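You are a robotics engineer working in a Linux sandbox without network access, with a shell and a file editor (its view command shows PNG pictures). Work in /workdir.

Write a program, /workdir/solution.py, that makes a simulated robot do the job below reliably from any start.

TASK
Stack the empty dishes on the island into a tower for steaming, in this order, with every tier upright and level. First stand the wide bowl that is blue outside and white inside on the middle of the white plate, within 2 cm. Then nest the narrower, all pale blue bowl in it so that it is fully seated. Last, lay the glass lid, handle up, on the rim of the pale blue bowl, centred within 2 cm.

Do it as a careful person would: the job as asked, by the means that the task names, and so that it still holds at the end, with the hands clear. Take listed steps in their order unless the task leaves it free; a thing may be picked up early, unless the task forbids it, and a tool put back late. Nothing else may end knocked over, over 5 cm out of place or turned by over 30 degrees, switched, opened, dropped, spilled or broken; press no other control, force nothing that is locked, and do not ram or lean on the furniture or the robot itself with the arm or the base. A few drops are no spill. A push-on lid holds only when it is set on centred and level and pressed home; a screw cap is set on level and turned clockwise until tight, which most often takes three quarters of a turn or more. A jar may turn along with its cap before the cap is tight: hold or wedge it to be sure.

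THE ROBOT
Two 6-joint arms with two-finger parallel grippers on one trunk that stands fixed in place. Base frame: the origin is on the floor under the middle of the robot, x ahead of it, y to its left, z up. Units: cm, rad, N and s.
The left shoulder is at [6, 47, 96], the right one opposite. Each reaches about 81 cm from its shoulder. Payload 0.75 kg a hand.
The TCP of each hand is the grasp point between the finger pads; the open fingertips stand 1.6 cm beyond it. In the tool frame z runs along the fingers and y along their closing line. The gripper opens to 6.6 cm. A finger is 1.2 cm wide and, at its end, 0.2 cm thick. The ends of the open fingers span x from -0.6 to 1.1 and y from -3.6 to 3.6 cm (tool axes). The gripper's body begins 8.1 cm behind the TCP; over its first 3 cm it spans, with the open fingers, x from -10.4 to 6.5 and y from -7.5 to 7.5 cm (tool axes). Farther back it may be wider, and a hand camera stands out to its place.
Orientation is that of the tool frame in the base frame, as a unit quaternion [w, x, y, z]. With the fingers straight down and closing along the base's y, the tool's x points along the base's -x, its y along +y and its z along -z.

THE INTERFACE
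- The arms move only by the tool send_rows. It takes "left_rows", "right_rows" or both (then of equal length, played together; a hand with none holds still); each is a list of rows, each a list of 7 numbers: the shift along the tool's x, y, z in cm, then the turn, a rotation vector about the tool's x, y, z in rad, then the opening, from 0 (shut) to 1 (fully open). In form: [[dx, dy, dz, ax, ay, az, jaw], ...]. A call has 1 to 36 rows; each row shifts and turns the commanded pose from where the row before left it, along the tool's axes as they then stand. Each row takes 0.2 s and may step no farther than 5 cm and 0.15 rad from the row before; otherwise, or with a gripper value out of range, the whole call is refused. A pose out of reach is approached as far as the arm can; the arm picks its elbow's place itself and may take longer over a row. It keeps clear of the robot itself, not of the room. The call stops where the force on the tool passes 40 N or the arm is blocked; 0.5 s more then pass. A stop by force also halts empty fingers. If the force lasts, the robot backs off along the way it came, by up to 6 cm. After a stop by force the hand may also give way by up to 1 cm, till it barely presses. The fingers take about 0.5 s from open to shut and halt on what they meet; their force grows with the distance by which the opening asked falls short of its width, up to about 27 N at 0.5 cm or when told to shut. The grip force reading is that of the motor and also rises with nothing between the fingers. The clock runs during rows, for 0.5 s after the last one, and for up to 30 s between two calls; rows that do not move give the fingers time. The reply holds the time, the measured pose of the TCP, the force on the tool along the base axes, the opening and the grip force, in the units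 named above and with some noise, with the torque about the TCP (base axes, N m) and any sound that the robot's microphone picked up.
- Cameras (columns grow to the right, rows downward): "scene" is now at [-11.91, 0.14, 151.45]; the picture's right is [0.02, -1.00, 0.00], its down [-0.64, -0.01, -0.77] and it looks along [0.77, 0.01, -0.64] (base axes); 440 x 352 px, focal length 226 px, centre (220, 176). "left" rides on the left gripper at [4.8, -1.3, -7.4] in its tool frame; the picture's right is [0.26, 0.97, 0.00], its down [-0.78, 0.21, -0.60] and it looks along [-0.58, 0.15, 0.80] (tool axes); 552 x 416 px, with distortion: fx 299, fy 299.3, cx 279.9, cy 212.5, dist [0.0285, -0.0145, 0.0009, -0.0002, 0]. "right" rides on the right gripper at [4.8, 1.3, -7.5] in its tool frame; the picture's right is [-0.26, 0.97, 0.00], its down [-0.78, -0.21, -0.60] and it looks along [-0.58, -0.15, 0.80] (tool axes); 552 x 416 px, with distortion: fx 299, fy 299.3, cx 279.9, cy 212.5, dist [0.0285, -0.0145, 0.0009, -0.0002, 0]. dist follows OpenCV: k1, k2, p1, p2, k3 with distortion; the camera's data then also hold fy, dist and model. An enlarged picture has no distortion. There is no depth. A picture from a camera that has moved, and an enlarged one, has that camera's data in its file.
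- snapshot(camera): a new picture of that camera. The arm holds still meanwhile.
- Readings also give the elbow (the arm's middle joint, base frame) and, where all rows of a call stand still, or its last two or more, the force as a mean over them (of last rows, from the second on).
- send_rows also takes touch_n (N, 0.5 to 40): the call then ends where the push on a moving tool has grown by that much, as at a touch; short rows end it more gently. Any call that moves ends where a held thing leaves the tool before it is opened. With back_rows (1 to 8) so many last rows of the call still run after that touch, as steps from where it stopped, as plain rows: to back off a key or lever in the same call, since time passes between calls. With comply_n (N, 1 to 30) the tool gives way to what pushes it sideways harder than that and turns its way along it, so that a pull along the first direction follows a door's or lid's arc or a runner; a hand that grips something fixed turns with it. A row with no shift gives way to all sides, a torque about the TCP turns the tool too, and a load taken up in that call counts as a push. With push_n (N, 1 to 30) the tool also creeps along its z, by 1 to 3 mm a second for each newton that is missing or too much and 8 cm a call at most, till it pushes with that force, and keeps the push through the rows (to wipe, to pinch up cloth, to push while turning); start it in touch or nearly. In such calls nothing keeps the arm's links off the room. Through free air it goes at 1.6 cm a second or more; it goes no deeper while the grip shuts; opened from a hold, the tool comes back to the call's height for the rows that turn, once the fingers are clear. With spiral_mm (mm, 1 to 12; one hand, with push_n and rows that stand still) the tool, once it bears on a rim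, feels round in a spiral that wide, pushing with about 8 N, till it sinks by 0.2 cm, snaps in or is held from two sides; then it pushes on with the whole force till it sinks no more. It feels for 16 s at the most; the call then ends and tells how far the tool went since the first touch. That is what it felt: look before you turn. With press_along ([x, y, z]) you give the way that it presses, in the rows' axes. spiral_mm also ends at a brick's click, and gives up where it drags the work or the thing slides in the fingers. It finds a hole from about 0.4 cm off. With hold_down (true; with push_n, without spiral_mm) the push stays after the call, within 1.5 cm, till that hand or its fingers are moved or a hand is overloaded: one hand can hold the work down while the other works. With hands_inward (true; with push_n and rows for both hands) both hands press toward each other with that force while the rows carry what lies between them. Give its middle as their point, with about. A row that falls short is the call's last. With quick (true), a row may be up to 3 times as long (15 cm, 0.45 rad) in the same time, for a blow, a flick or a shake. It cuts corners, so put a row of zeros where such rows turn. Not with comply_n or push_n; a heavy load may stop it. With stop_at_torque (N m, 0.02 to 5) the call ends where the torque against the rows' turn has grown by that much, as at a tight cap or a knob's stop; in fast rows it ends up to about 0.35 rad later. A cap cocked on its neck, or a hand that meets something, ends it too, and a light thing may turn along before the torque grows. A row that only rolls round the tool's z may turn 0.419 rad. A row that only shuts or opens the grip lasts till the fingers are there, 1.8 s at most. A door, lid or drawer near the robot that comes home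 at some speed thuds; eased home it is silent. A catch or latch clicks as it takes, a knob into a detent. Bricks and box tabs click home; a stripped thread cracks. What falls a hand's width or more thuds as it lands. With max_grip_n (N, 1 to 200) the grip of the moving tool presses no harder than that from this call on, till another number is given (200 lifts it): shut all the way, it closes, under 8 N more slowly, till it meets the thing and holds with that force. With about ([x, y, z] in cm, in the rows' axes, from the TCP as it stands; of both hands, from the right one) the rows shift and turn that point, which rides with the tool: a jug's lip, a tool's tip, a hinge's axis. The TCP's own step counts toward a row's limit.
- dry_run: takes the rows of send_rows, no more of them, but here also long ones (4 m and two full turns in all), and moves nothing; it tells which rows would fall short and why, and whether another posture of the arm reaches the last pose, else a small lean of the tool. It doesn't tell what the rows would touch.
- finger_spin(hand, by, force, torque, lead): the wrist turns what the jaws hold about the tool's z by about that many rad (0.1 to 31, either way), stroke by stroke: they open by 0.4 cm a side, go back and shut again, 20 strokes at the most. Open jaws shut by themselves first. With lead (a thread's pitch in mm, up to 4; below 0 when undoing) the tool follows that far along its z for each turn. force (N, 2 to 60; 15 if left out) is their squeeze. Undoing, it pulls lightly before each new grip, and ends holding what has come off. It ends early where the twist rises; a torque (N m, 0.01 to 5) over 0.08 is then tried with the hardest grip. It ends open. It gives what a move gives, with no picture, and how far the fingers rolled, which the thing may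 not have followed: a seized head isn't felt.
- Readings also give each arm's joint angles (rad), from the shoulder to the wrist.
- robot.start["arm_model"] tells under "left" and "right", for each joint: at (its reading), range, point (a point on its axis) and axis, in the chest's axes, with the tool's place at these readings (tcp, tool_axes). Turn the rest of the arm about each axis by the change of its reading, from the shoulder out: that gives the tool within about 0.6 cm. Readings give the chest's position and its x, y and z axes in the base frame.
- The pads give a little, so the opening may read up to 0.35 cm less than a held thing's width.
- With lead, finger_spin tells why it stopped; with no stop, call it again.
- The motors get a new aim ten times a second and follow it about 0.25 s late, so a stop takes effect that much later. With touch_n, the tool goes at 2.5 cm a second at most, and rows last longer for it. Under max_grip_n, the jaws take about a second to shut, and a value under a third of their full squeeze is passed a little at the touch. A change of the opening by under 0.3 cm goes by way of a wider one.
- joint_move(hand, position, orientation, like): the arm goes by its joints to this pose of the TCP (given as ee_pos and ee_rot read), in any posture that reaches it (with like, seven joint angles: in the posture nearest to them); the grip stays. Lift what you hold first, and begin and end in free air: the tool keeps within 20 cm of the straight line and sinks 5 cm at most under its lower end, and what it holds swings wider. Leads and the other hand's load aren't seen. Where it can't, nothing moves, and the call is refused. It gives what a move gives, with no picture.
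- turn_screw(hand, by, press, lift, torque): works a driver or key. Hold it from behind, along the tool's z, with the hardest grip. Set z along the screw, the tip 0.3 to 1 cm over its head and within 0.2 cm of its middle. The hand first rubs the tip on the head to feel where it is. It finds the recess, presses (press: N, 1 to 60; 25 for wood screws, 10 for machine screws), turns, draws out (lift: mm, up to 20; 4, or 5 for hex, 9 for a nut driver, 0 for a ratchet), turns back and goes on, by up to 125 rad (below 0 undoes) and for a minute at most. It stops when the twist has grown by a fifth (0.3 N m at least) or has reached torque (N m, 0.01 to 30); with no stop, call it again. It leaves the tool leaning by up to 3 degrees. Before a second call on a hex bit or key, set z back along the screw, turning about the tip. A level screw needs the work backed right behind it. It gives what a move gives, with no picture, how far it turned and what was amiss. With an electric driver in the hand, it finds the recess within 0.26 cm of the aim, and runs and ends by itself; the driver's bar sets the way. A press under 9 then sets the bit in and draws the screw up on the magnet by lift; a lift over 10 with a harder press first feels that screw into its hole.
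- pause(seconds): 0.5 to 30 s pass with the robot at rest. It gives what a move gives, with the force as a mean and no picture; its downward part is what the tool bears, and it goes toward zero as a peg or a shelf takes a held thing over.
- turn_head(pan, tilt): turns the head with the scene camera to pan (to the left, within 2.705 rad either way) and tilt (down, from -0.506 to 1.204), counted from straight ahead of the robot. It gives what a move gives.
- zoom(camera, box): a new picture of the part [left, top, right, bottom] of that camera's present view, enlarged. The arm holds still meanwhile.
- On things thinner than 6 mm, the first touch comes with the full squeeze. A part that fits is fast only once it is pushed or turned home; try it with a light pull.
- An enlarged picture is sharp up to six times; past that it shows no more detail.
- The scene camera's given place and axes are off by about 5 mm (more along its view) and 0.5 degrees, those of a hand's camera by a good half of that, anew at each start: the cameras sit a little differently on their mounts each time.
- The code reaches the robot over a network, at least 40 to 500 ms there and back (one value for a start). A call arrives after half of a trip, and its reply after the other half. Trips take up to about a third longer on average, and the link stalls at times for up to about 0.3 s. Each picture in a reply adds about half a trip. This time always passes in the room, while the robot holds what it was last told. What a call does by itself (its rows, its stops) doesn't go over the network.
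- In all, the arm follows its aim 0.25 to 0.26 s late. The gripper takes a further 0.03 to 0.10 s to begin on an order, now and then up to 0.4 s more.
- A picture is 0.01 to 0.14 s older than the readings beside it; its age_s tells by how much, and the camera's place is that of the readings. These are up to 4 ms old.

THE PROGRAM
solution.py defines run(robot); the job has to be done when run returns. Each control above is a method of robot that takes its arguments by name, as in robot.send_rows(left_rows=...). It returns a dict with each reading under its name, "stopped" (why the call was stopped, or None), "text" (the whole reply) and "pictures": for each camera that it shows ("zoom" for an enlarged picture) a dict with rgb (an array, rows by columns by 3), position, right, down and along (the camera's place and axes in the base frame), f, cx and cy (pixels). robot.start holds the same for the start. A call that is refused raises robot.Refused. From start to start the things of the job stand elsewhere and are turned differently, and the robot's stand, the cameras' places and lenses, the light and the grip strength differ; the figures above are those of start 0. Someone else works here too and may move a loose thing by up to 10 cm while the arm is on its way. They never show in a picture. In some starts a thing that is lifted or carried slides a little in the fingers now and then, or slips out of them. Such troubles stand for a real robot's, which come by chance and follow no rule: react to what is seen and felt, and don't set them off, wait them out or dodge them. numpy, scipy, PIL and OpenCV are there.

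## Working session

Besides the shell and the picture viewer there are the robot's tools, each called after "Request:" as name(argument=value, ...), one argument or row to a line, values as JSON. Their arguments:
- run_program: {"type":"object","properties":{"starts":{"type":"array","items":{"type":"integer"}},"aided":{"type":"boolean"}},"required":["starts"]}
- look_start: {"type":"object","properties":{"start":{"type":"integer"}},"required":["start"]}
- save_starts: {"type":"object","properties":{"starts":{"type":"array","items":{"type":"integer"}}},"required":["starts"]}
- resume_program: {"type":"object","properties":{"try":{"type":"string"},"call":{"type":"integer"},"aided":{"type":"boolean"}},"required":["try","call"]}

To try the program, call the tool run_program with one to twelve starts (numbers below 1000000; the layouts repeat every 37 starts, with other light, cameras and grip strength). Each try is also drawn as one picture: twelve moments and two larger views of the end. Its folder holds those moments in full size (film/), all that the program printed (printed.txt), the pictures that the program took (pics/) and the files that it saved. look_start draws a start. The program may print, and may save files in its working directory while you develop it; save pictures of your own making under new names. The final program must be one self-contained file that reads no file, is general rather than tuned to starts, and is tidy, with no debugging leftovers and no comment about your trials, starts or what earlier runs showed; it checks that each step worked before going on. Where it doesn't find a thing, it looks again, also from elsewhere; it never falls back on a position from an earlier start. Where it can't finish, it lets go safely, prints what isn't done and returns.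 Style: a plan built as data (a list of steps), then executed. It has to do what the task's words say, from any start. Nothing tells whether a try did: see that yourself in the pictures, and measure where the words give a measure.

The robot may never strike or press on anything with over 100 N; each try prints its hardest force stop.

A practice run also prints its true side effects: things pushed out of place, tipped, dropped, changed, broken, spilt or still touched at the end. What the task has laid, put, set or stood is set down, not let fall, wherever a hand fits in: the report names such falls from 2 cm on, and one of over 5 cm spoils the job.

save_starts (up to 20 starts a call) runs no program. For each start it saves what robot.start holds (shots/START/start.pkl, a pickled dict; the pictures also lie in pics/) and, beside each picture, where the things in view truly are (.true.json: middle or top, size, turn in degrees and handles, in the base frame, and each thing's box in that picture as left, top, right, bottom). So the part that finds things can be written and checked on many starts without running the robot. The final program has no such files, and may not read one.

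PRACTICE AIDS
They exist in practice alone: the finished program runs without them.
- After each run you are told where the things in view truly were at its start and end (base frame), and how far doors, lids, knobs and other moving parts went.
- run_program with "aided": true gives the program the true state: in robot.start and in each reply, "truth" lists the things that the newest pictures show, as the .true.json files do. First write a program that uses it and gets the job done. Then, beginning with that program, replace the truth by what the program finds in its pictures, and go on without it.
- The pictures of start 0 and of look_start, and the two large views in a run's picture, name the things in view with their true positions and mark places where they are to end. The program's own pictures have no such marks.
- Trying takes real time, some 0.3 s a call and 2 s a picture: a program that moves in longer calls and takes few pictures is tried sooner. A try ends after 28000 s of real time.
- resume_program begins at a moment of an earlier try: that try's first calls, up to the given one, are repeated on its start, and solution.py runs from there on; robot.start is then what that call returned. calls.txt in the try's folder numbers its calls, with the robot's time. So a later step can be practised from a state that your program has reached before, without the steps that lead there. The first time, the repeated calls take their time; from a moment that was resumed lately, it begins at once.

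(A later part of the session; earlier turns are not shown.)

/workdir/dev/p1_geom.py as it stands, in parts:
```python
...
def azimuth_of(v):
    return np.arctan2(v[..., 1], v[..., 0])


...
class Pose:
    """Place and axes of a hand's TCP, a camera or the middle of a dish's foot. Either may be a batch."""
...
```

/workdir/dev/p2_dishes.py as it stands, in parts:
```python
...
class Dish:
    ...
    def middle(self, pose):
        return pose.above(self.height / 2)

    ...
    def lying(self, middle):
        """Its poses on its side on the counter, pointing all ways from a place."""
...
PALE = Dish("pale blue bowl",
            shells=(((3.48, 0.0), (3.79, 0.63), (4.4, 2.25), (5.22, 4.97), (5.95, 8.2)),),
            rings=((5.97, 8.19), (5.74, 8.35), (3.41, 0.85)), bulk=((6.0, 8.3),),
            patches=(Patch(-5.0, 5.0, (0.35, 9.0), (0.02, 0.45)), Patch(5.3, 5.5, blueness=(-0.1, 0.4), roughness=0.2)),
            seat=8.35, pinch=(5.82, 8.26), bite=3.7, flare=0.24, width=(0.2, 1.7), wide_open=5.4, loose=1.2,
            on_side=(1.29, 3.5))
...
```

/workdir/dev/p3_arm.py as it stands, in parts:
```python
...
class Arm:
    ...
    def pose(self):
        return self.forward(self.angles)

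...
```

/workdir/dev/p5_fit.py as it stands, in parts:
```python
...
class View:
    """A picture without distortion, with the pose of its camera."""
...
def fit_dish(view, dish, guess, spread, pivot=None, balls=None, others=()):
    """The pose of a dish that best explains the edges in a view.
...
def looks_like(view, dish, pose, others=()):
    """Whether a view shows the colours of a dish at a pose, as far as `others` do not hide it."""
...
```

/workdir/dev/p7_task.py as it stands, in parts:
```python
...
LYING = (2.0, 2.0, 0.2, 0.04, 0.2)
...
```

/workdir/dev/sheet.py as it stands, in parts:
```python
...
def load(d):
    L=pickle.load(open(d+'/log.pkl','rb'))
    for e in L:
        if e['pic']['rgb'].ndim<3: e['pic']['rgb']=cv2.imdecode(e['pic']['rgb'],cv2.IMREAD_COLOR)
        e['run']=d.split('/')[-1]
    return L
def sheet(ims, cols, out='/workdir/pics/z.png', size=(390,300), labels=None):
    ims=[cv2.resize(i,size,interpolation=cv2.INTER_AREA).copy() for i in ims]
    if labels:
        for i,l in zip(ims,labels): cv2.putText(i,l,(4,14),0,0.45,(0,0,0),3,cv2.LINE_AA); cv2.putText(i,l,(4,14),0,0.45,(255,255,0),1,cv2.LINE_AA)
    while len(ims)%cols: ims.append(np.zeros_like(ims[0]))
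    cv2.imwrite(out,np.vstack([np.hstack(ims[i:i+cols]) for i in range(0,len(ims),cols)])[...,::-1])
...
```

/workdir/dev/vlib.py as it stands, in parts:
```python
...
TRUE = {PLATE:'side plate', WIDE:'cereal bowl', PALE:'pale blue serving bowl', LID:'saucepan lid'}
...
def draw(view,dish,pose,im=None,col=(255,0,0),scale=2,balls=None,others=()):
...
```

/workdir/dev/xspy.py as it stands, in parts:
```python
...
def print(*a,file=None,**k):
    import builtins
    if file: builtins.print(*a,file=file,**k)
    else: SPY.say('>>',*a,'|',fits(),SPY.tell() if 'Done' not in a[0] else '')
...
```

Request:
run_program(
  starts=[118,119,120,121,123,124,125,128,129,108],
  aided=true,
)

```text
start 118: the program ran to its end; ended at 487 s after 373 calls; force stops 0; side effects: serving bowl tipped; picture: runs/035_start118/film.png
truly, at the start (base frame, cm): cereal bowl middle [32.2, -19.4, 94.8], turned -81.0 degrees; side plate middle [43.2, 5.0, 92.4], turned -90.0 degrees; pale blue serving bowl middle [36.2, 25.0, 95.6], turned -90.0 degrees; spare bowl top [32.2, -19.4, 92.2], turned -81.0 degrees; saucepan lid middle [60.8, -18.1, 94.3], turned 107.0 degrees; vent key middle [33.1, -45.2, 92.0], slid to -0.0 (shut 0.0, open 0.2)
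truly, at the end (base frame, cm): cereal bowl middle [43.0, 5.4, 95.4], turned -93.0 degrees; side plate middle [43.2, 5.0, 92.4], turned -90.0 degrees; pale blue serving bowl middle [36.2, 27.5, 96.0], turned -97.0 degrees; spare bowl top [43.0, 5.4, 92.8], turned -93.0 degrees; saucepan lid middle [60.8, -18.1, 94.3], turned 107.0 degrees; near burner grate middle [46.8, -72.1, 94.1], turned -90.0 degrees; skillet middle [43.3, -72.4, 100.5], turned 100.0 degrees; wooden spoon middle [65.2, 62.0, 92.2], turned -5.0 degrees; serving spoon middle [65.2, 55.0, 92.5], turned -10.0 degrees
truly, parts that move: vent key slides from 0 (shut) to 2 (open) mm: -0 at the start, -0 to -0 on the way, -0 at the end; island spoon drawer slides from 0 (shut) to 360 (open) mm: 0 at the start, 0 to 0 on the way, 0 at the end; downdraft vent slides from 0 (shut) to 200 (open) mm: -0 at the start, -0 to -0 on the way, -0 at the end; island utensil drawer slides from 0 (shut) to 360 (open) mm: 0 at the start, 0 to 0 on the way, 0 at the end

start 119: the program ran to its end; ended at 173 s after 134 calls; force stops 0; side effects: none; picture: runs/035_start119/film.png
truly, at the start (base frame, cm): cereal bowl middle [35.4, -13.0, 94.8], turned 141.0 degrees; side plate middle [59.9, 15.2, 92.4], turned 49.0 degrees; pale blue serving bowl middle [43.0, 37.9, 95.6], turned -90.0 degrees; spare bowl top [35.4, -13.0, 92.2], turned 141.0 degrees; saucepan lid middle [60.0, -11.2, 94.3], turned -2.0 degrees; skillet middle [43.3, -52.4, 100.5], turned 100.0 degrees; near burner grate middle [46.8, -52.1, 94.1], turned -90.0 degrees; vent key middle [33.1, -25.2, 92.0], slid to -0.0 (shut 0.0, open 0.2)
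truly, at the end (base frame, cm): cereal bowl middle [60.2, 14.9, 95.4], turned 135.0 degrees; side plate middle [59.9, 15.2, 92.4], turned 49.0 degrees; pale blue serving bowl middle [60.3, 14.8, 97.0], turned -112.0 degrees; spare bowl top [60.2, 14.9, 92.8], turned 135.0 degrees; saucepan lid middle [60.0, -11.2, 94.3], turned -2.0 degrees; skillet middle [43.3, -52.4, 100.5], turned 100.0 degrees; near burner grate middle [46.8, -52.1, 94.1], turned -90.0 degrees
truly, parts that move: vent key slides from 0 (shut) to 2 (open) mm: -0 at the start, -0 to -0 on the way, -0 at the end; island utensil drawer slides from 0 (shut) to 360 (open) mm: 0 at the start, 0 to 0 on the way, 0 at the end; island spoon drawer slides from 0 (shut) to 360 (open) mm: 0 at the start, 0 to 0 on the way, 0 at the end; downdraft vent slides from 0 (shut) to 200 (open) mm: -0 at the start, -0 to -0 on the way, -0 at the end

start 120: the program ran to its end; ended at 196 s after 150 calls; force stops 0; side effects: none; picture: runs/035_start120/film.png
truly, at the start (base frame, cm): cereal bowl middle [35.0, -16.5, 94.8], turned -98.0 degrees; side plate middle [51.0, 5.1, 92.4], turned -97.0 degrees; pale blue serving bowl middle [43.0, 25.1, 95.6], turned -90.0 degrees; spare bowl top [35.0, -16.5, 92.2], turned -98.0 degrees; saucepan lid middle [55.3, -17.3, 94.3], turned -180.0 degrees; vent key middle [33.1, -35.2, 92.0], slid to -0.0 (shut 0.0, open 0.2)
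truly, at the end (base frame, cm): cereal bowl middle [50.6, 5.2, 95.4], turned -114.0 degrees; side plate middle [51.0, 5.1, 92.4], turned -97.0 degrees; pale blue serving bowl middle [50.7, 5.0, 97.0], turned -74.0 degrees; spare bowl top [50.6, 5.2, 92.8], turned -114.0 degrees; saucepan lid middle [55.3, -17.3, 94.3], turned -180.0 degrees; skillet middle [43.3, -62.4, 100.5], turned 100.0 degrees; near burner grate middle [46.8, -62.1, 94.1], turned -90.0 degrees
truly, parts that move: vent key slides from 0 (shut) to 2 (open) mm: -0 at the start, -0 to -0 on the way, -0 at the end; island spoon drawer slides from 0 (shut) to 360 (open) mm: 0 at the start, 0 to 0 on the way, 0 at the end; downdraft vent slides from 0 (shut) to 200 (open) mm: -0 at the start, -0 to -0 on the way, -0 at the end; island utensil drawer slides from 0 (shut) to 360 (open) mm: 0 at the start, 0 to 0 on the way, 0 at the end

start 121: the program ran to its end; ended at 154 s after 143 calls; force stops 0; side effects: none; picture: runs/035_start121/film.png
truly, at the start (base frame, cm): cereal bowl middle [34.1, -15.2, 94.8], turned 174.0 degrees; side plate middle [53.2, 5.0, 92.4], turned -90.0 degrees; pale blue serving bowl middle [46.2, 25.0, 95.6], turned -90.0 degrees; spare bowl top [34.1, -15.2, 92.2], turned 174.0 degrees; saucepan lid middle [65.9, -22.8, 94.3], turned 110.0 degrees; vent key middle [33.1, -45.2, 92.0], slid to -0.0 (shut 0.0, open 0.2)
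truly, at the end (base frame, cm): cereal bowl middle [53.3, 4.6, 95.4], turned 163.0 degrees; side plate middle [53.2, 5.0, 92.4], turned -90.0 degrees; pale blue serving bowl middle [53.4, 4.5, 97.0], turned -2.0 degrees; spare bowl top [53.3, 4.6, 92.8], turned 163.0 degrees; saucepan lid middle [65.9, -22.8, 94.3], turned 110.0 degrees; near burner grate middle [46.8, -72.1, 94.1], turned -90.0 degrees; skillet middle [43.3, -72.4, 100.5], turned 100.0 degrees
truly, parts that move: vent key slides from 0 (shut) to 2 (open) mm: -0 at the start, -0 to -0 on the way, -0 at the end; island spoon drawer slides from 0 (shut) to 360 (open) mm: 0 at the start, 0 to 0 on the way, 0 at the end; island utensil drawer slides from 0 (shut) to 360 (open) mm: 0 at the start, 0 to 0 on the way, 0 at the end

start 123: the program ran to its end; ended at 172 s after 147 calls; force stops 0; side effects: none; picture: runs/035_start123/film.png
truly, at the start (base frame, cm): cereal bowl middle [41.4, -27.9, 94.8], turned 162.0 degrees; side plate middle [50.0, -4.0, 92.4], turned -90.0 degrees; pale blue serving bowl middle [43.0, 16.0, 95.6], turned -90.0 degrees; spare bowl top [41.4, -27.9, 92.2], turned 162.0 degrees; saucepan lid middle [63.2, -32.3, 94.3], turned -7.0 degrees; vent key middle [33.1, -45.2, 92.0], slid to -0.0 (shut 0.0, open 0.2)
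truly, at the end (base frame, cm): cereal bowl middle [49.7, -3.9, 95.4], turned 153.0 degrees; side plate middle [50.0, -4.0, 92.4], turned -90.0 degrees; pale blue serving bowl middle [49.8, -3.9, 97.0], turned -140.0 degrees; saucepan lid middle [63.2, -32.3, 94.3], turned -7.0 degrees; near burner grate middle [46.8, -72.1, 94.1], turned -90.0 degrees; skillet middle [43.3, -72.4, 100.5], turned 100.0 degrees
truly, parts that move: vent key slides from 0 (shut) to 2 (open) mm: -0 at the start, -0 to -0 on the way, -0 at the end; island spoon drawer slides from 0 (shut) to 360 (open) mm: 0 at the start, 0 to 0 on the way, 0 at the end; downdraft vent slides from 0 (shut) to 200 (open) mm: -0 at the start, -0 to -0 on the way, -0 at the end; island utensil drawer slides from 0 (shut) to 360 (open) mm: 0 at the start, 0 to 0 on the way, 0 at the end

start 124: the program ran to its end; ended at 121 s after 112 calls; force stops 0; side effects: serving bowl tipped; picture: runs/035_start124/film.png
truly, at the start (base frame, cm): cereal bowl middle [44.0, -10.6, 94.8], turned -90.0 degrees; side plate middle [55.0, 7.4, 92.4], turned -90.0 degrees; pale blue serving bowl middle [48.0, 27.4, 95.6], turned -90.0 degrees; spare bowl top [44.0, -10.6, 92.2], turned -90.0 degrees; saucepan lid middle [67.7, -25.4, 94.3], turned -23.0 degrees; vent key middle [38.1, -40.2, 92.0], slid to -0.0 (shut 0.0, open 0.2); near burner grate middle [51.8, -67.1, 94.1], turned -90.0 degrees; skillet middle [48.3, -67.4, 100.5], turned 100.0 degrees
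truly, at the end (base frame, cm): cereal bowl middle [55.2, 7.0, 95.4], turned -99.0 degrees; side plate middle [55.0, 7.4, 92.4], turned -90.0 degrees; pale blue serving bowl middle [46.0, 34.2, 96.1], turned -65.0 degrees; spare bowl top [55.2, 7.0, 92.8], turned -99.0 degrees; saucepan lid middle [67.7, -25.4, 94.3], turned -23.0 degrees; vent key middle [38.1, -40.2, 92.0], slid to -0.0 (shut 0.0, open 0.2); skillet middle [48.3, -67.4, 100.5], turned 100.0 degrees; near burner grate middle [51.8, -67.1, 94.1], turned -90.0 degrees
truly, parts that move: vent key slides from 0 (shut) to 2 (open) mm: -0 at the start, -0 to -0 on the way, -0 at the end; island spoon drawer slides from 0 (shut) to 360 (open) mm: 0 at the start, 0 to 0 on the way, 0 at the end; island utensil drawer slides from 0 (shut) to 360 (open) mm: 0 at the start, 0 to 0 on the way, 0 at the end

start 125: the program ran to its end; ended at 156 s after 129 calls; force stops 0; side effects: none; picture: runs/035_start125/film.png
truly, at the start (base frame, cm): cereal bowl middle [36.3, -2.2, 94.8], turned -58.0 degrees; side plate middle [50.0, 20.4, 92.4], turned -90.0 degrees; pale blue serving bowl middle [43.0, 40.4, 95.6], turned -90.0 degrees; spare bowl top [36.3, -2.2, 92.2], turned -58.0 degrees; saucepan lid middle [57.6, -0.6, 94.3], turned -88.0 degrees; skillet middle [43.3, -42.4, 100.5], turned 100.0 degrees; near burner grate middle [46.8, -42.1, 94.1], turned -90.0 degrees
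truly, at the end (base frame, cm): cereal bowl middle [49.9, 20.8, 95.4], turned -56.0 degrees; side plate middle [50.0, 20.4, 92.4], turned -90.0 degrees; pale blue serving bowl middle [50.0, 20.7, 97.0], turned -90.0 degrees; spare bowl top [49.9, 20.8, 92.8], turned -56.0 degrees; saucepan lid middle [57.6, -0.6, 94.3], turned -88.0 degrees; skillet middle [43.3, -42.4, 100.5], turned 100.0 degrees; near burner grate middle [46.8, -42.1, 94.1], turned -90.0 degrees
truly, parts that move: island spoon drawer slides from 0 (shut) to 360 (open) mm: 0 at the start, 0 to 0 on the way, 0 at the end; vent key slides from 0 (shut) to 2 (open) mm: -0 at the start, -0 to -0 on the way, -0 at the end; downdraft vent slides from 0 (shut) to 200 (open) mm: -0 at the start, -0 to -0 on the way, -0 at the end; island utensil drawer slides from 0 (shut) to 360 (open) mm: 0 at the start, 0 to 0 on the way, 0 at the end

start 128: the program ran to its end; ended at 187 s after 139 calls; force stops 0; side effects: none; picture: runs/035_start128/film.png
truly, at the start (base frame, cm): cereal bowl middle [31.2, -44.5, 94.8], turned -98.0 degrees; side plate middle [44.3, -15.0, 92.4], turned -90.0 degrees; pale blue serving bowl middle [37.3, 5.0, 95.6], turned -90.0 degrees; spare bowl top [31.2, -44.5, 92.2], turned -98.0 degrees; saucepan lid middle [65.3, -37.5, 94.3], turned 171.0 degrees; vent key middle [33.1, -65.2, 92.0], slid to -0.0 (shut 0.0, open 0.2)
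truly, at the end (base frame, cm): cereal bowl middle [44.6, -14.8, 95.4], turned -91.0 degrees; side plate middle [44.3, -15.0, 92.4], turned -90.0 degrees; pale blue serving bowl middle [44.6, -14.7, 97.0], turned -114.0 degrees; saucepan lid middle [65.3, -37.5, 94.3], turned 171.0 degrees; napkin middle [66.1, 59.0, 91.6], its own corners [[55.3, 68.4, 91.5], [55.3, 67.8, 91.6], [56.0, 68.0, 91.7], [56.3, 68.3, 91.8]], 26% lying open
truly, parts that move: vent key slides from 0 (shut) to 2 (open) mm: -0 at the start, -0 to -0 on the way, -0 at the end; island spoon drawer slides from 0 (shut) to 360 (open) mm: 0 at the start, 0 to 0 on the way, 0 at the end; downdraft vent slides from 0 (shut) to 200 (open) mm: -0 at the start, -0 to -0 on the way, -0 at the end; island utensil drawer slides from 0 (shut) to 360 (open) mm: 0 at the start, 0 to 0 on the way, 0 at the end

start 129: the program ran to its end; ended at 923 s after 434 calls; force stops 0; side effects: serving bowl tipped; picture: runs/035_start129/film.png
truly, at the start (base frame, cm): cereal bowl middle [35.6, -17.8, 94.8], turned -22.0 degrees; side plate middle [50.0, 5.8, 92.4], turned -90.0 degrees; pale blue serving bowl middle [43.0, 25.8, 95.6], turned -90.0 degrees; spare bowl top [35.6, -17.8, 92.2], turned -22.0 degrees; saucepan lid middle [65.3, -15.9, 94.3], turned 83.0 degrees; vent key middle [33.1, -35.2, 92.0], slid to -0.0 (shut 0.0, open 0.2)
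truly, at the end (base frame, cm): cereal bowl middle [50.2, 6.1, 95.4], turned -43.0 degrees; side plate middle [50.0, 5.8, 92.4], turned -90.0 degrees; pale blue serving bowl middle [39.3, 26.1, 96.1], turned -95.0 degrees; spare bowl top [50.2, 6.1, 92.8], turned -43.0 degrees; saucepan lid middle [65.3, -15.9, 94.3], turned 83.0 degrees; skillet middle [43.3, -62.4, 100.5], turned 100.0 degrees; near burner grate middle [46.8, -62.1, 94.1], turned -90.0 degrees; vent key middle [33.1, -35.2, 92.0], slid to -0.0 (shut 0.0, open 0.2)
truly, parts that move: vent key slides from 0 (shut) to 2 (open) mm: -0 at the start, -0 to -0 on the way, -0 at the end; island spoon drawer slides from 0 (shut) to 360 (open) mm: 0 at the start, 0 to 0 on the way, 0 at the end; downdraft vent slides from 0 (shut) to 200 (open) mm: -0 at the start, -0 to -0 on the way, -0 at the end; island utensil drawer slides from 0 (shut) to 360 (open) mm: 0 at the start, 0 to 0 on the way, 0 at the end

start 108: the program ran to its end; ended at 255 s after 231 calls; force stops 28, the hardest at 40 N; side effects: none; picture: runs/035_start108/film.png
truly, at the start (base frame, cm): cereal bowl middle [42.2, -13.0, 94.8], turned -90.0 degrees; side plate middle [53.2, 5.0, 92.4], turned -90.0 degrees; pale blue serving bowl middle [46.2, 25.0, 95.6], turned -90.0 degrees; spare bowl top [42.2, -13.0, 92.2], turned -90.0 degrees; saucepan lid middle [67.8, -20.7, 94.3], turned 150.0 degrees; vent key middle [33.1, -45.2, 92.0], slid to -0.0 (shut 0.0, open 0.2)
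truly, at the end (base frame, cm): cereal bowl middle [53.5, 5.4, 95.4], turned -110.0 degrees; side plate middle [53.2, 5.0, 92.4], turned -90.0 degrees; pale blue serving bowl middle [53.6, 5.3, 97.0], turned -90.0 degrees; spare bowl top [53.5, 5.4, 92.8], turned -110.0 degrees; saucepan lid middle [67.8, -20.7, 94.3], turned 150.0 degrees; near burner grate middle [46.8, -72.1, 94.1], turned -90.0 degrees; skillet middle [43.3, -72.4, 100.5], turned 100.0 degrees
truly, parts that move: vent key slides from 0 (shut) to 2 (open) mm: -0 at the start, -0 to -0 on the way, -0 at the end; island spoon drawer slides from 0 (shut) to 360 (open) mm: 0 at the start, 0 to 0 on the way, 0 at the end; downdraft vent slides from 0 (shut) to 200 (open) mm: -0 at the start, -0 to -0 on the way, -0 at the end; island utensil drawer slides from 0 (shut) to 360 (open) mm: 0 at the start, 0 to 0 on the way, 0 at the end
```

```bash
cd /workdir/dev; python3 q.py '035*' | cut -c1-150 | awk '{k=substr($0,9,60); if(c[k]++<2 || $1=="==") print}'
```

```text
== 035_start108 231 calls off [0.5, 0.1, 29.6] z [92.0, 92.85, 91.4] t0,0,0,0 grips 4 slides 2 {'bring_pale': 20, 'set_down_pale': 6, 'lift_pale': 2}
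    67 61s >> laying down, azimuth -120 |
    110 107s >> found tilt 75 az -124 | true tilt 74
    143 156s TEXT ['left hand out of reach, approached as far as the arm can: row 4 (row 4: joint 3 at its end (1 is at the shoulder); short by 0.3 cm
    145 159s TEXT ['left hand out of reach, approached as far as the arm can: row 4 (row 4: joint 3 at its end (1 is at the shoulder); short by 0.4 cm
    158 pale blue bowl: the arm was stopped while carrying it | side[53.2 5. 91.4]t0 cere[53.5 5.4 92. ]t0 pale[ 49.7 8.5 102.75]t2 sauc[ 67.8 -20.7 9
    162 177s TEXT ['left hand out of reach, approached as far as the arm can: row 2 (row 2: joint 3 at its end (1 is at the shoulder); short by 0.7 cm
    166 181s TEXT ['left hand out of reach, approached as far as the arm can: row 1 (row 1: joint 5 at its end (1 is at the shoulder); short by 1.3 cm
== 035_start118 373 calls off [0.4, 23.1, 51.8] z [92.0, 91.85, 91.4] t0,0,74,0 grips 6 slides 1 
    62 59s >> laying down, azimuth -30 |
    112 109s >> found tilt 10 az -138 | true tilt 74
    124 pale blue bowl: it has been moved | P0.58/296 P0.53/274 side[43.2 5. 91.4]t0 cere[43. 5.4 92. ]t0 pale[36.2 27.5 91.85]t74 sauc[ 60.8 -18.1 91
    152 pale blue bowl: the hand's camera does not see it | P0.75/245 P0.38/253 P0.74/243 P0.42/207 P0.76/245 P0.43/184 side[43.2 5. 91.4]t0 cere[43. 
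    173 pale blue bowl: the hand's camera does not see it | P0.76/244 P0.37/257 P0.73/243 P0.42/201 P0.73/243 P0.41/185 side[43.2 5. 91.4]t0 cere[43. 
    194 pale blue bowl: it has been moved | P0.48/263 side[43.2 5. 91.4]t0 cere[43. 5.4 92. ]t0 pale[36.2 27.5 91.85]t74 sauc[ 60.8 -18.1 91.4]t0
    236 pale blue bowl: it has been moved | P0.58/299 P0.53/274 side[43.2 5. 91.4]t0 cere[43. 5.4 92. ]t0 pale[36.2 27.5 91.85]t74 sauc[ 60.8 -18.1 91
    250 pale blue bowl: it has been moved | P0.47/271 side[43.2 5. 91.4]t0 cere[43. 5.4 92. ]t0 pale[36.2 27.5 91.85]t74 sauc[ 60.8 -18.1 91.4]t0
    263 pale blue bowl: it has been moved | P0.47/261 side[43.2 5. 91.4]t0 cere[43. 5.4 92. ]t0 pale[36.2 27.5 91.85]t74 sauc[ 60.8 -18.1 91.4]t0
    276 pale blue bowl: it has been moved | P0.47/262 side[43.2 5. 91.4]t0 cere[43. 5.4 92. ]t0 pale[36.2 27.5 91.85]t74 sauc[ 60.8 -18.1 91.4]t0
    289 pale blue bowl: it has been moved | P0.41/253 side[43.2 5. 91.4]t0 cere[43. 5.4 92. ]t0 pale[36.2 27.5 91.85]t74 sauc[ 60.8 -18.1 91.4]t0
    317 pale blue bowl: it has been moved | P0.54/325 side[43.2 5. 91.4]t0 cere[43. 5.4 92. ]t0 pale[36.2 27.5 91.85]t74 sauc[ 60.8 -18.1 91.4]t0
    350 pale blue bowl: it has been moved | P0.55/314 P0.52/288 side[43.2 5. 91.4]t0 cere[43. 5.4 92. ]t0 pale[36.2 27.5 91.85]t74 sauc[ 60.8 -18.1 91
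    364 pale blue bowl: it has been moved | P0.45/284 side[43.2 5. 91.4]t0 cere[43. 5.4 92. ]t0 pale[36.2 27.5 91.85]t74 sauc[ 60.8 -18.1 91.4]t0
    373 Stopped: the pale blue bowl does not come to sit level and centred. Not done: nest the pale bowl in the wide bowl. | side[43.2 5. 91.4]t0 cere
== 035_start119 134 calls off [0.4, 0.1, 26.0] z [92.0, 92.85, 91.4] t0,0,0,0 grips 3 slides 0 
    55 63s >> laying down, azimuth -60 |
    88 110s TEXT ['left hand out of reach, approached as far as the arm can: row 6 (row 6: joint 5 at its end (1 is at the shoulder); short by 1.4 cm 
    94 113s >> found tilt 74 az -58 | true tilt 74
== 035_start120 150 calls off [0.4, 0.2, 22.8] z [92.0, 92.85, 91.4] t0,0,0,0 grips 3 slides 2 
    66 72s >> laying down, azimuth -120 |
    111 124s >> found tilt 75 az -118 | true tilt 74
== 035_start121 143 calls off [0.4, 0.1, 30.0] z [92.0, 92.85, 91.4] t0,0,0,0 grips 3 slides 0 
    64 60s >> laying down, azimuth -90 |
    102 100s >> found tilt 74 az -111 | true tilt 74
== 035_start123 147 calls off [0.3, 0.1, 31.4] z [92.0, 92.85, 91.4] t0,0,0,0 grips 3 slides 2 
    62 58s >> laying down, azimuth -120 |
    105 105s >> found tilt 75 az -139 | true tilt 74
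== 035_start124 112 calls off [0.4, 28.7, 63.4] z [92.0, 91.95, 91.4] t0,0,74,0 grips 2 slides 0 
    63 59s >> laying down, azimuth -0 |
    99 105s TEXT ['left hand out of reach, approached as far as the arm can: row 10 (row 10: joint 5 at its end (1 is at the shoulder); short by 2.1 c
    110 108s >> found tilt 27 az -0 | true tilt 74
    112 Stopped: no arm can take the pale blue bowl where it has to go. Not done: nest the pale bowl in the wide bowl. | side[55. 7.4 91.4]t0 cere[55.
== 035_start125 129 calls off [0.4, 0.1, 22.6] z [92.0, 92.85, 91.4] t0,0,0,0 grips 3 slides 0 
    58 65s >> laying down, azimuth -90 |
    67 moved:pale
    80 88s >> found tilt 0 az 0 | true tilt 0
== 035_start128 139 calls off [0.4, 0.1, 30.8] z [92.0, 92.85, 91.4] t0,0,0,0 grips 3 slides 1 
    56 60s >> laying down, azimuth 150 |
    100 122s >> found tilt 75 az 152 | true tilt 75
== 035_start129 434 calls off [0.4, 22.8, 49.4] z [92.0, 91.95, 91.4] t0,0,74,0 grips 2 slides 1 
    22 moved:wide
    80 104s >> laying down, azimuth -0 |
    116 163s TEXT ['left hand out of reach, approached as far as the arm can: row 8 (row 8: joint 5 at its end (1 is at the shoulder); short by 1.9 cm
    156 238s >> found tilt 11 az -126 | true tilt 74
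    160 pale blue bowl: it has been moved | P0.48/186 side[50. 5.8 91.4]t0 cere[50.2 6.1 92. ]t0 pale[39.3 26.1 91.95]t74 sauc[ 65.3 -15.9 91.4]t0
    173 pale blue bowl: it has been moved | P0.49/215 side[50. 5.8 91.4]t0 cere[50.2 6.1 92. ]t0 pale[39.3 26.1 91.95]t74 sauc[ 65.3 -15.9 91.4]t0
    243 moved:pale
    291 pale blue bowl: it has been moved | P0.54/207 side[50. 5.8 91.4]t0 cere[50.2 6.1 92. ]t0 pale[39.3 26.1 91.95]t74 sauc[ 65.3 -15.9 91.4]t0
    355 pale blue bowl: it has been moved | P0.50/170 side[50. 5.8 91.4]t0 cere[50.2 6.1 92. ]t0 pale[39.3 26.1 91.95]t74 sauc[ 65.3 -15.9 91.4]t0
    434 Stopped: no arm can take the pale blue bowl where it has to go. Not done: nest the pale bowl in the wide bowl. | side[50. 5.8 91.4]t0 cere[50.
```

```bash
cd /workdir/dev; cat > t_lie3.py <<'EOF'
from vlib import *
ims=[];labs=[];out=[]
for d in sorted(glob.glob('../runs/03[45]_*')):
    L=load(d); log=open(d+'/log.txt').read()
    m=re.search(r'\n(\d+) \S+ >> found tilt',log); n=int(m[1]); az=float(re.search(r'azimuth (\S+)',log)[1])
    es=[e for e in L if e['tag']=='stock' and e['n']<=n and any(f[0]=='pale' for f in e.get('fits',[]))]
    e=es[-1] if d[-3:]!='129' else [x for x in es if x['n']>110][0]
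    if e['T'][TRUE[PALE]].get('tilt',0)<50: continue
    f=e['fits'][0]; v=View(e['pic'],Pose(f[5],f[6].T)); mid=np.array(e['T'][TRUE[PALE]]['centre'],float)
    fs=[fit_dish(v,PALE,q,LYING,PALE.middle(q)) for q in PALE.lying(mid)]
    b=max(fs,key=lambda f:f.support)
    print(d[-12:],az,[round(f.support,2) for f in fs],'best az %.0f'%np.degrees(azimuth_of(b.pose.R[:,2])),PALE.middle(b.pose)-mid,looks_like(v,PALE,b.pose),'logged',[round(f[3],2) for f in e['fits']][:3],max(round(f[3],2) for f in e['fits']))
    ims.append(draw(v,PALE,b.pose,scale=1)); labs.append(d[-3:]+' az %.0f %.2f'%(az,b.support))
sheet(ims,4,size=(330,260),labels=labs)
EOF
python3 t_lie3.py
```

```text
034_start117 -150.0 [0.27, 0.21, 0.24, 0.4, 0.37, 0.41, 0.25, 0.38, 0.28, 0.37, 0.9, 0.9] best az -149 [-0.16  0.21  0.05] True logged [0.43, 0.71, 0.32] 0.9
035_start108 -120.0 [0.4, 0.32, 0.3, 0.21, 0.4, 0.26, 0.33, 0.29, 0.43, 0.42, 0.94, 0.94] best az -124 [ 0.15 -0.26 -0.02] True logged [0.23, 0.3, 0.29] 0.95
035_start118 -30.0 [0.0, 0.0, 0.0, 0.0, 0.0, 0.0, 0.0, 0.0, 0.0, 0.0, 0.0, 0.0] best az -90 [0.   0.   0.05] False logged [0.58, 0.6, 0.24] 0.65
035_start119 -60.0 [0.86, 0.85, 0.85, 0.16, 0.18, 0.24, 0.19, 0.12, 0.24, 0.29, 0.26, 0.24] best az -58 [-0.76 -0.43 -0.15] True logged [0.2, 0.38, 0.85] 0.85
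035_start120 -120.0 [0.86, 0.15, 0.23, 0.27, 0.19, 0.34, 0.3, 0.3, 0.45, 0.46, 0.87, 0.86] best az -118 [-0.54  0.09  0.19] True logged [0.44, 0.44, 0.86] 0.87
035_start121 -90.0 [0.87, 0.13, 0.28, 0.24, 0.28, 0.23, 0.3, 0.29, 0.38, 0.38, 0.88, 0.88] best az -111 [0.51 0.19 0.  ] True logged [0.29, 0.42, 0.88] 0.88
035_start123 -120.0 [0.31, 0.21, 0.28, 0.4, 0.31, 0.3, 0.27, 0.39, 0.33, 0.4, 0.87, 0.87] best az -139 [-0.59  0.74  0.3 ] True logged [0.57, 0.68, 0.24] 0.87
035_start124 -0.0 [0.0, 0.0, 0.0, 0.0, 0.0, 0.0, 0.0, 0.0, 0.0, 0.0, 0.0, 0.0] best az -90 [ 0.    0.   -0.05] False logged [0.19, 0.77, 0.71] 0.77
035_start128 150.0 [0.35, 0.3, 0.28, 0.43, 0.39, 0.29, 0.17, 0.94, 0.94, 0.94, 0.42, 0.42] best az 152 [0.54 0.2  0.27] True logged [0.2, 0.26, 0.26] 0.95
035_start129 -0.0 [0.28, 0.09, 0.64, 0.64, 0.24, 0.18, 0.35, 0.39, 0.27, 0.27, 0.34, 0.36] best az -1 [-0.01  0.4   0.26] True logged [0.19, 0.3, 0.2] 0.65
```

View /workdir/pics/z.png

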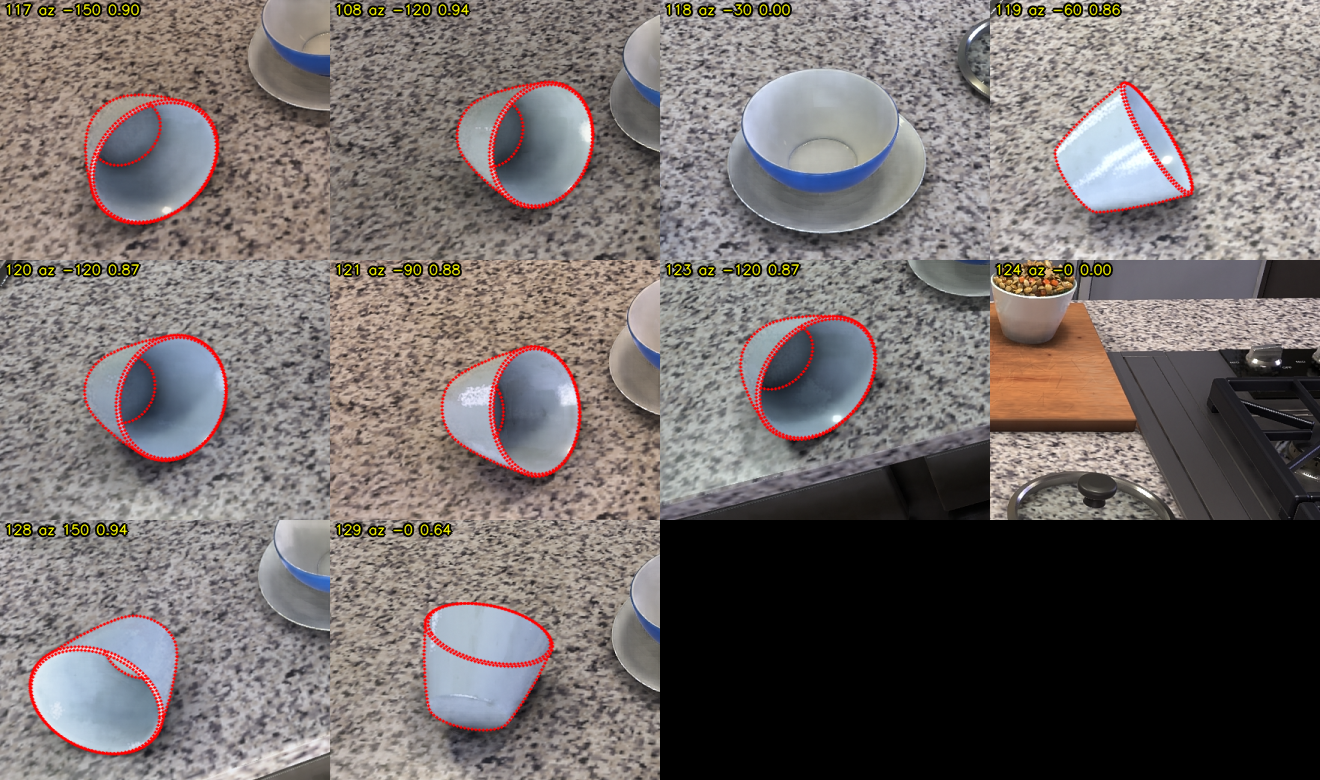

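```bash
cd /workdir/dev; cat > t_sup.py <<'EOF'
import sys,glob,pickle,collections,numpy as np
H={'side':2.0,'cere':6.8,'pale':8.3,'sauc':5.8}; N={'side':'side plate','cere':'cereal bowl','pale':'pale blue serving bowl','sauc':'saucepan lid'}
G=collections.defaultdict(list); B=collections.defaultdict(list)
for d in sorted(sum([glob.glob('../runs/'+g) for g in sys.argv[1:]],[])):
    try: L=pickle.load(open(d+'/log.pkl','rb'))
    except Exception: continue
    for e in L:
        if e['tag']!='stock' or e['cam']!='zoom': continue
        best={}
        for f in e.get('fits',[]):
            if f[0] not in best or f[3]>best[f[0]][3]: best[f[0]]=f
        for k,p,R,sup,cnt,eye,axes in best.values():
            T=e['T'].get(N[k])
            if not T: continue
            err=np.linalg.norm(p+R[:,2]*H[k]/2-T['centre']); dt=abs(np.degrees(np.arccos(R[2,2]))-(T.get('tilt') or 0))
            cov=any(o!=k and N[o] in e['T'] and np.linalg.norm(np.subtract(e['T'][N[o]]['centre'],T['centre'])[:2])<5 and e['T'][N[o]]['centre'][2]>T['centre'][2] for o in N)
            (G if err<1.6 and dt<8 else B)[k,cov].append((round(sup,2),d[-12:].lstrip('s/'),e['n']))
for k in sorted(G): 
    print(k,'true n',len(G[k]),'lowest',[x[0] for x in sorted(G[k])[:12]]); print('    false',sorted(B[k])[::-1][:7])
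EOF
python3 t_sup.py '03[1-5]*'; grep -n -A32 "118 .*align\|11[0-9] .*align" ../runs/035_start108/log.txt | grep -v STOP | cut -c1-200 | head -24
```

```text
('cere', False) true n 228 lowest [0.78, 0.89, 0.91, 0.92, 0.93, 0.94, 0.95, 0.95, 0.95, 0.95, 0.96, 0.96]
    false [(0.99, '033_start114', 19), (0.98, '035_start121', 8), (0.98, '033_start114', 72), (0.98, '033_start114', 21), (0.98, '033_start110', 30), (0.98, '032_start26', 8), (0.98, '031_start26', 8)]
('cere', True) true n 82 lowest [0.76, 0.81, 0.81, 0.82, 0.82, 0.83, 0.83, 0.83, 0.84, 0.84, 0.84, 0.84]
    false [(0.99, '033_start114', 196), (0.93, '033_start114', 158), (0.93, '033_start114', 113)]
('pale', False) true n 317 lowest [0.54, 0.62, 0.63, 0.63, 0.63, 0.63, 0.64, 0.64, 0.64, 0.64, 0.64, 0.64]
    false [(0.97, '033_start114', 159), (0.97, '033_start114', 114), (0.92, '033_start110', 9), (0.9, '033_start114', 73), (0.89, '033_start114', 22), (0.89, '031_start26', 9), (0.86, '032_start26', 9)]
('pale', True) true n 23 lowest [0.7, 0.73, 0.74, 0.78, 0.79, 0.81, 0.81, 0.82, 0.82, 0.83, 0.84, 0.84]
    false [(0.91, '033_start114', 197)]
('sauc', False) true n 309 lowest [0.66, 0.68, 0.68, 0.7, 0.7, 0.7, 0.7, 0.71, 0.72, 0.72, 0.72, 0.72]
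    false [(0.91, '033_start114', 74), (0.9, '033_start114', 115), (0.89, '033_start114', 23), (0.88, '033_start114', 198), (0.87, '033_start114', 18), (0.83, '035_start121', 10), (0.83, '033_start114', 160)]
('side', False) true n 129 lowest [0.74, 0.77, 0.78, 0.81, 0.89, 0.92, 0.95, 0.95, 0.96, 0.96, 0.98, 0.98]
    false [(1.0, '035_start121', 7), (1.0, '033_start110', 7), (1.0, '032_start26', 7), (0.99, '033_start114', 16), (0.99, '031_start26', 7), (0.97, '033_start114', 20)]
('side', True) true n 183 lowest [0.75, 0.76, 0.8, 0.8, 0.81, 0.81, 0.81, 0.82, 0.82, 0.82, 0.83, 0.84]
    false [(0.95, '033_start114', 195), (0.93, '033_start114', 112), (0.93, '033_start114', 71), (0.89, '033_start114', 157)]
30:114 116s   align    pale left cost 2.7 lean -30 bend 1.35>0.87/L35>45 bias [-0.2  0.1  0.   0.7 -0.6 -2.1] | P0.00/15 P0.93/293
31-124 127s   take     pale w 0.40 moved [0.  0.2 0.2] t71 | P0.90/126 P0.90/172
32-124 127s   draw_in  pale w 0.40 true-seat [-9.1 17.4 -0.8] t71 est [-9.44 17.04 -1.04] t75 drawn 0.2 | 
33-130 131s   try_hold pale w 0.36 true-seat [-7.6 16.4  1.3] t64 est [-7.96 16.25  1.3 ] t65 slid 0.5 | P0.88/184 P0.77/193 P0.79/194
34-131 134s   lift     pale w 0.36 true-seat [-7.6 16.4  9.5] t63 est [-8.04 16.23  9.58] t64 slid 0.5 sag 35 | 
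35-132 142s   SLID bring_pale [-0.3  0.6 -0.3] h 13.6 t 11 w 0.36 since 10.5s
46-143 156s TEXT ['left hand out of reach, approached as far as the arm can: row 4 (row 4: joint 3 at its end (1 is at the shoulder); short by 0.3 cm and 0.017 rad)']
48-145 159s TEXT ['left hand out of reach, approached as far as the arm can: row 4 (row 4: joint 3 at its end (1 is at the shoulder); short by 0.4 cm and 0.017 rad)']
55-152 165s   bring    pale w 0.36 true-seat [-5.5  4.3 12.5] t2 est [-5.61  4.26 12.4 ] t1 | P0.92/237 C0.96/177 P0.91/237 C0.97/176
62-158 172s >> pale blue bowl: the arm was stopped while carrying it |  side[53.2  5.  91.4]t0 cere[53.5  5.4 92. ]t0 pale[ 49.7    8.5  102.75]t2 sauc[ 67.8 -20.7  91.4]t0
```

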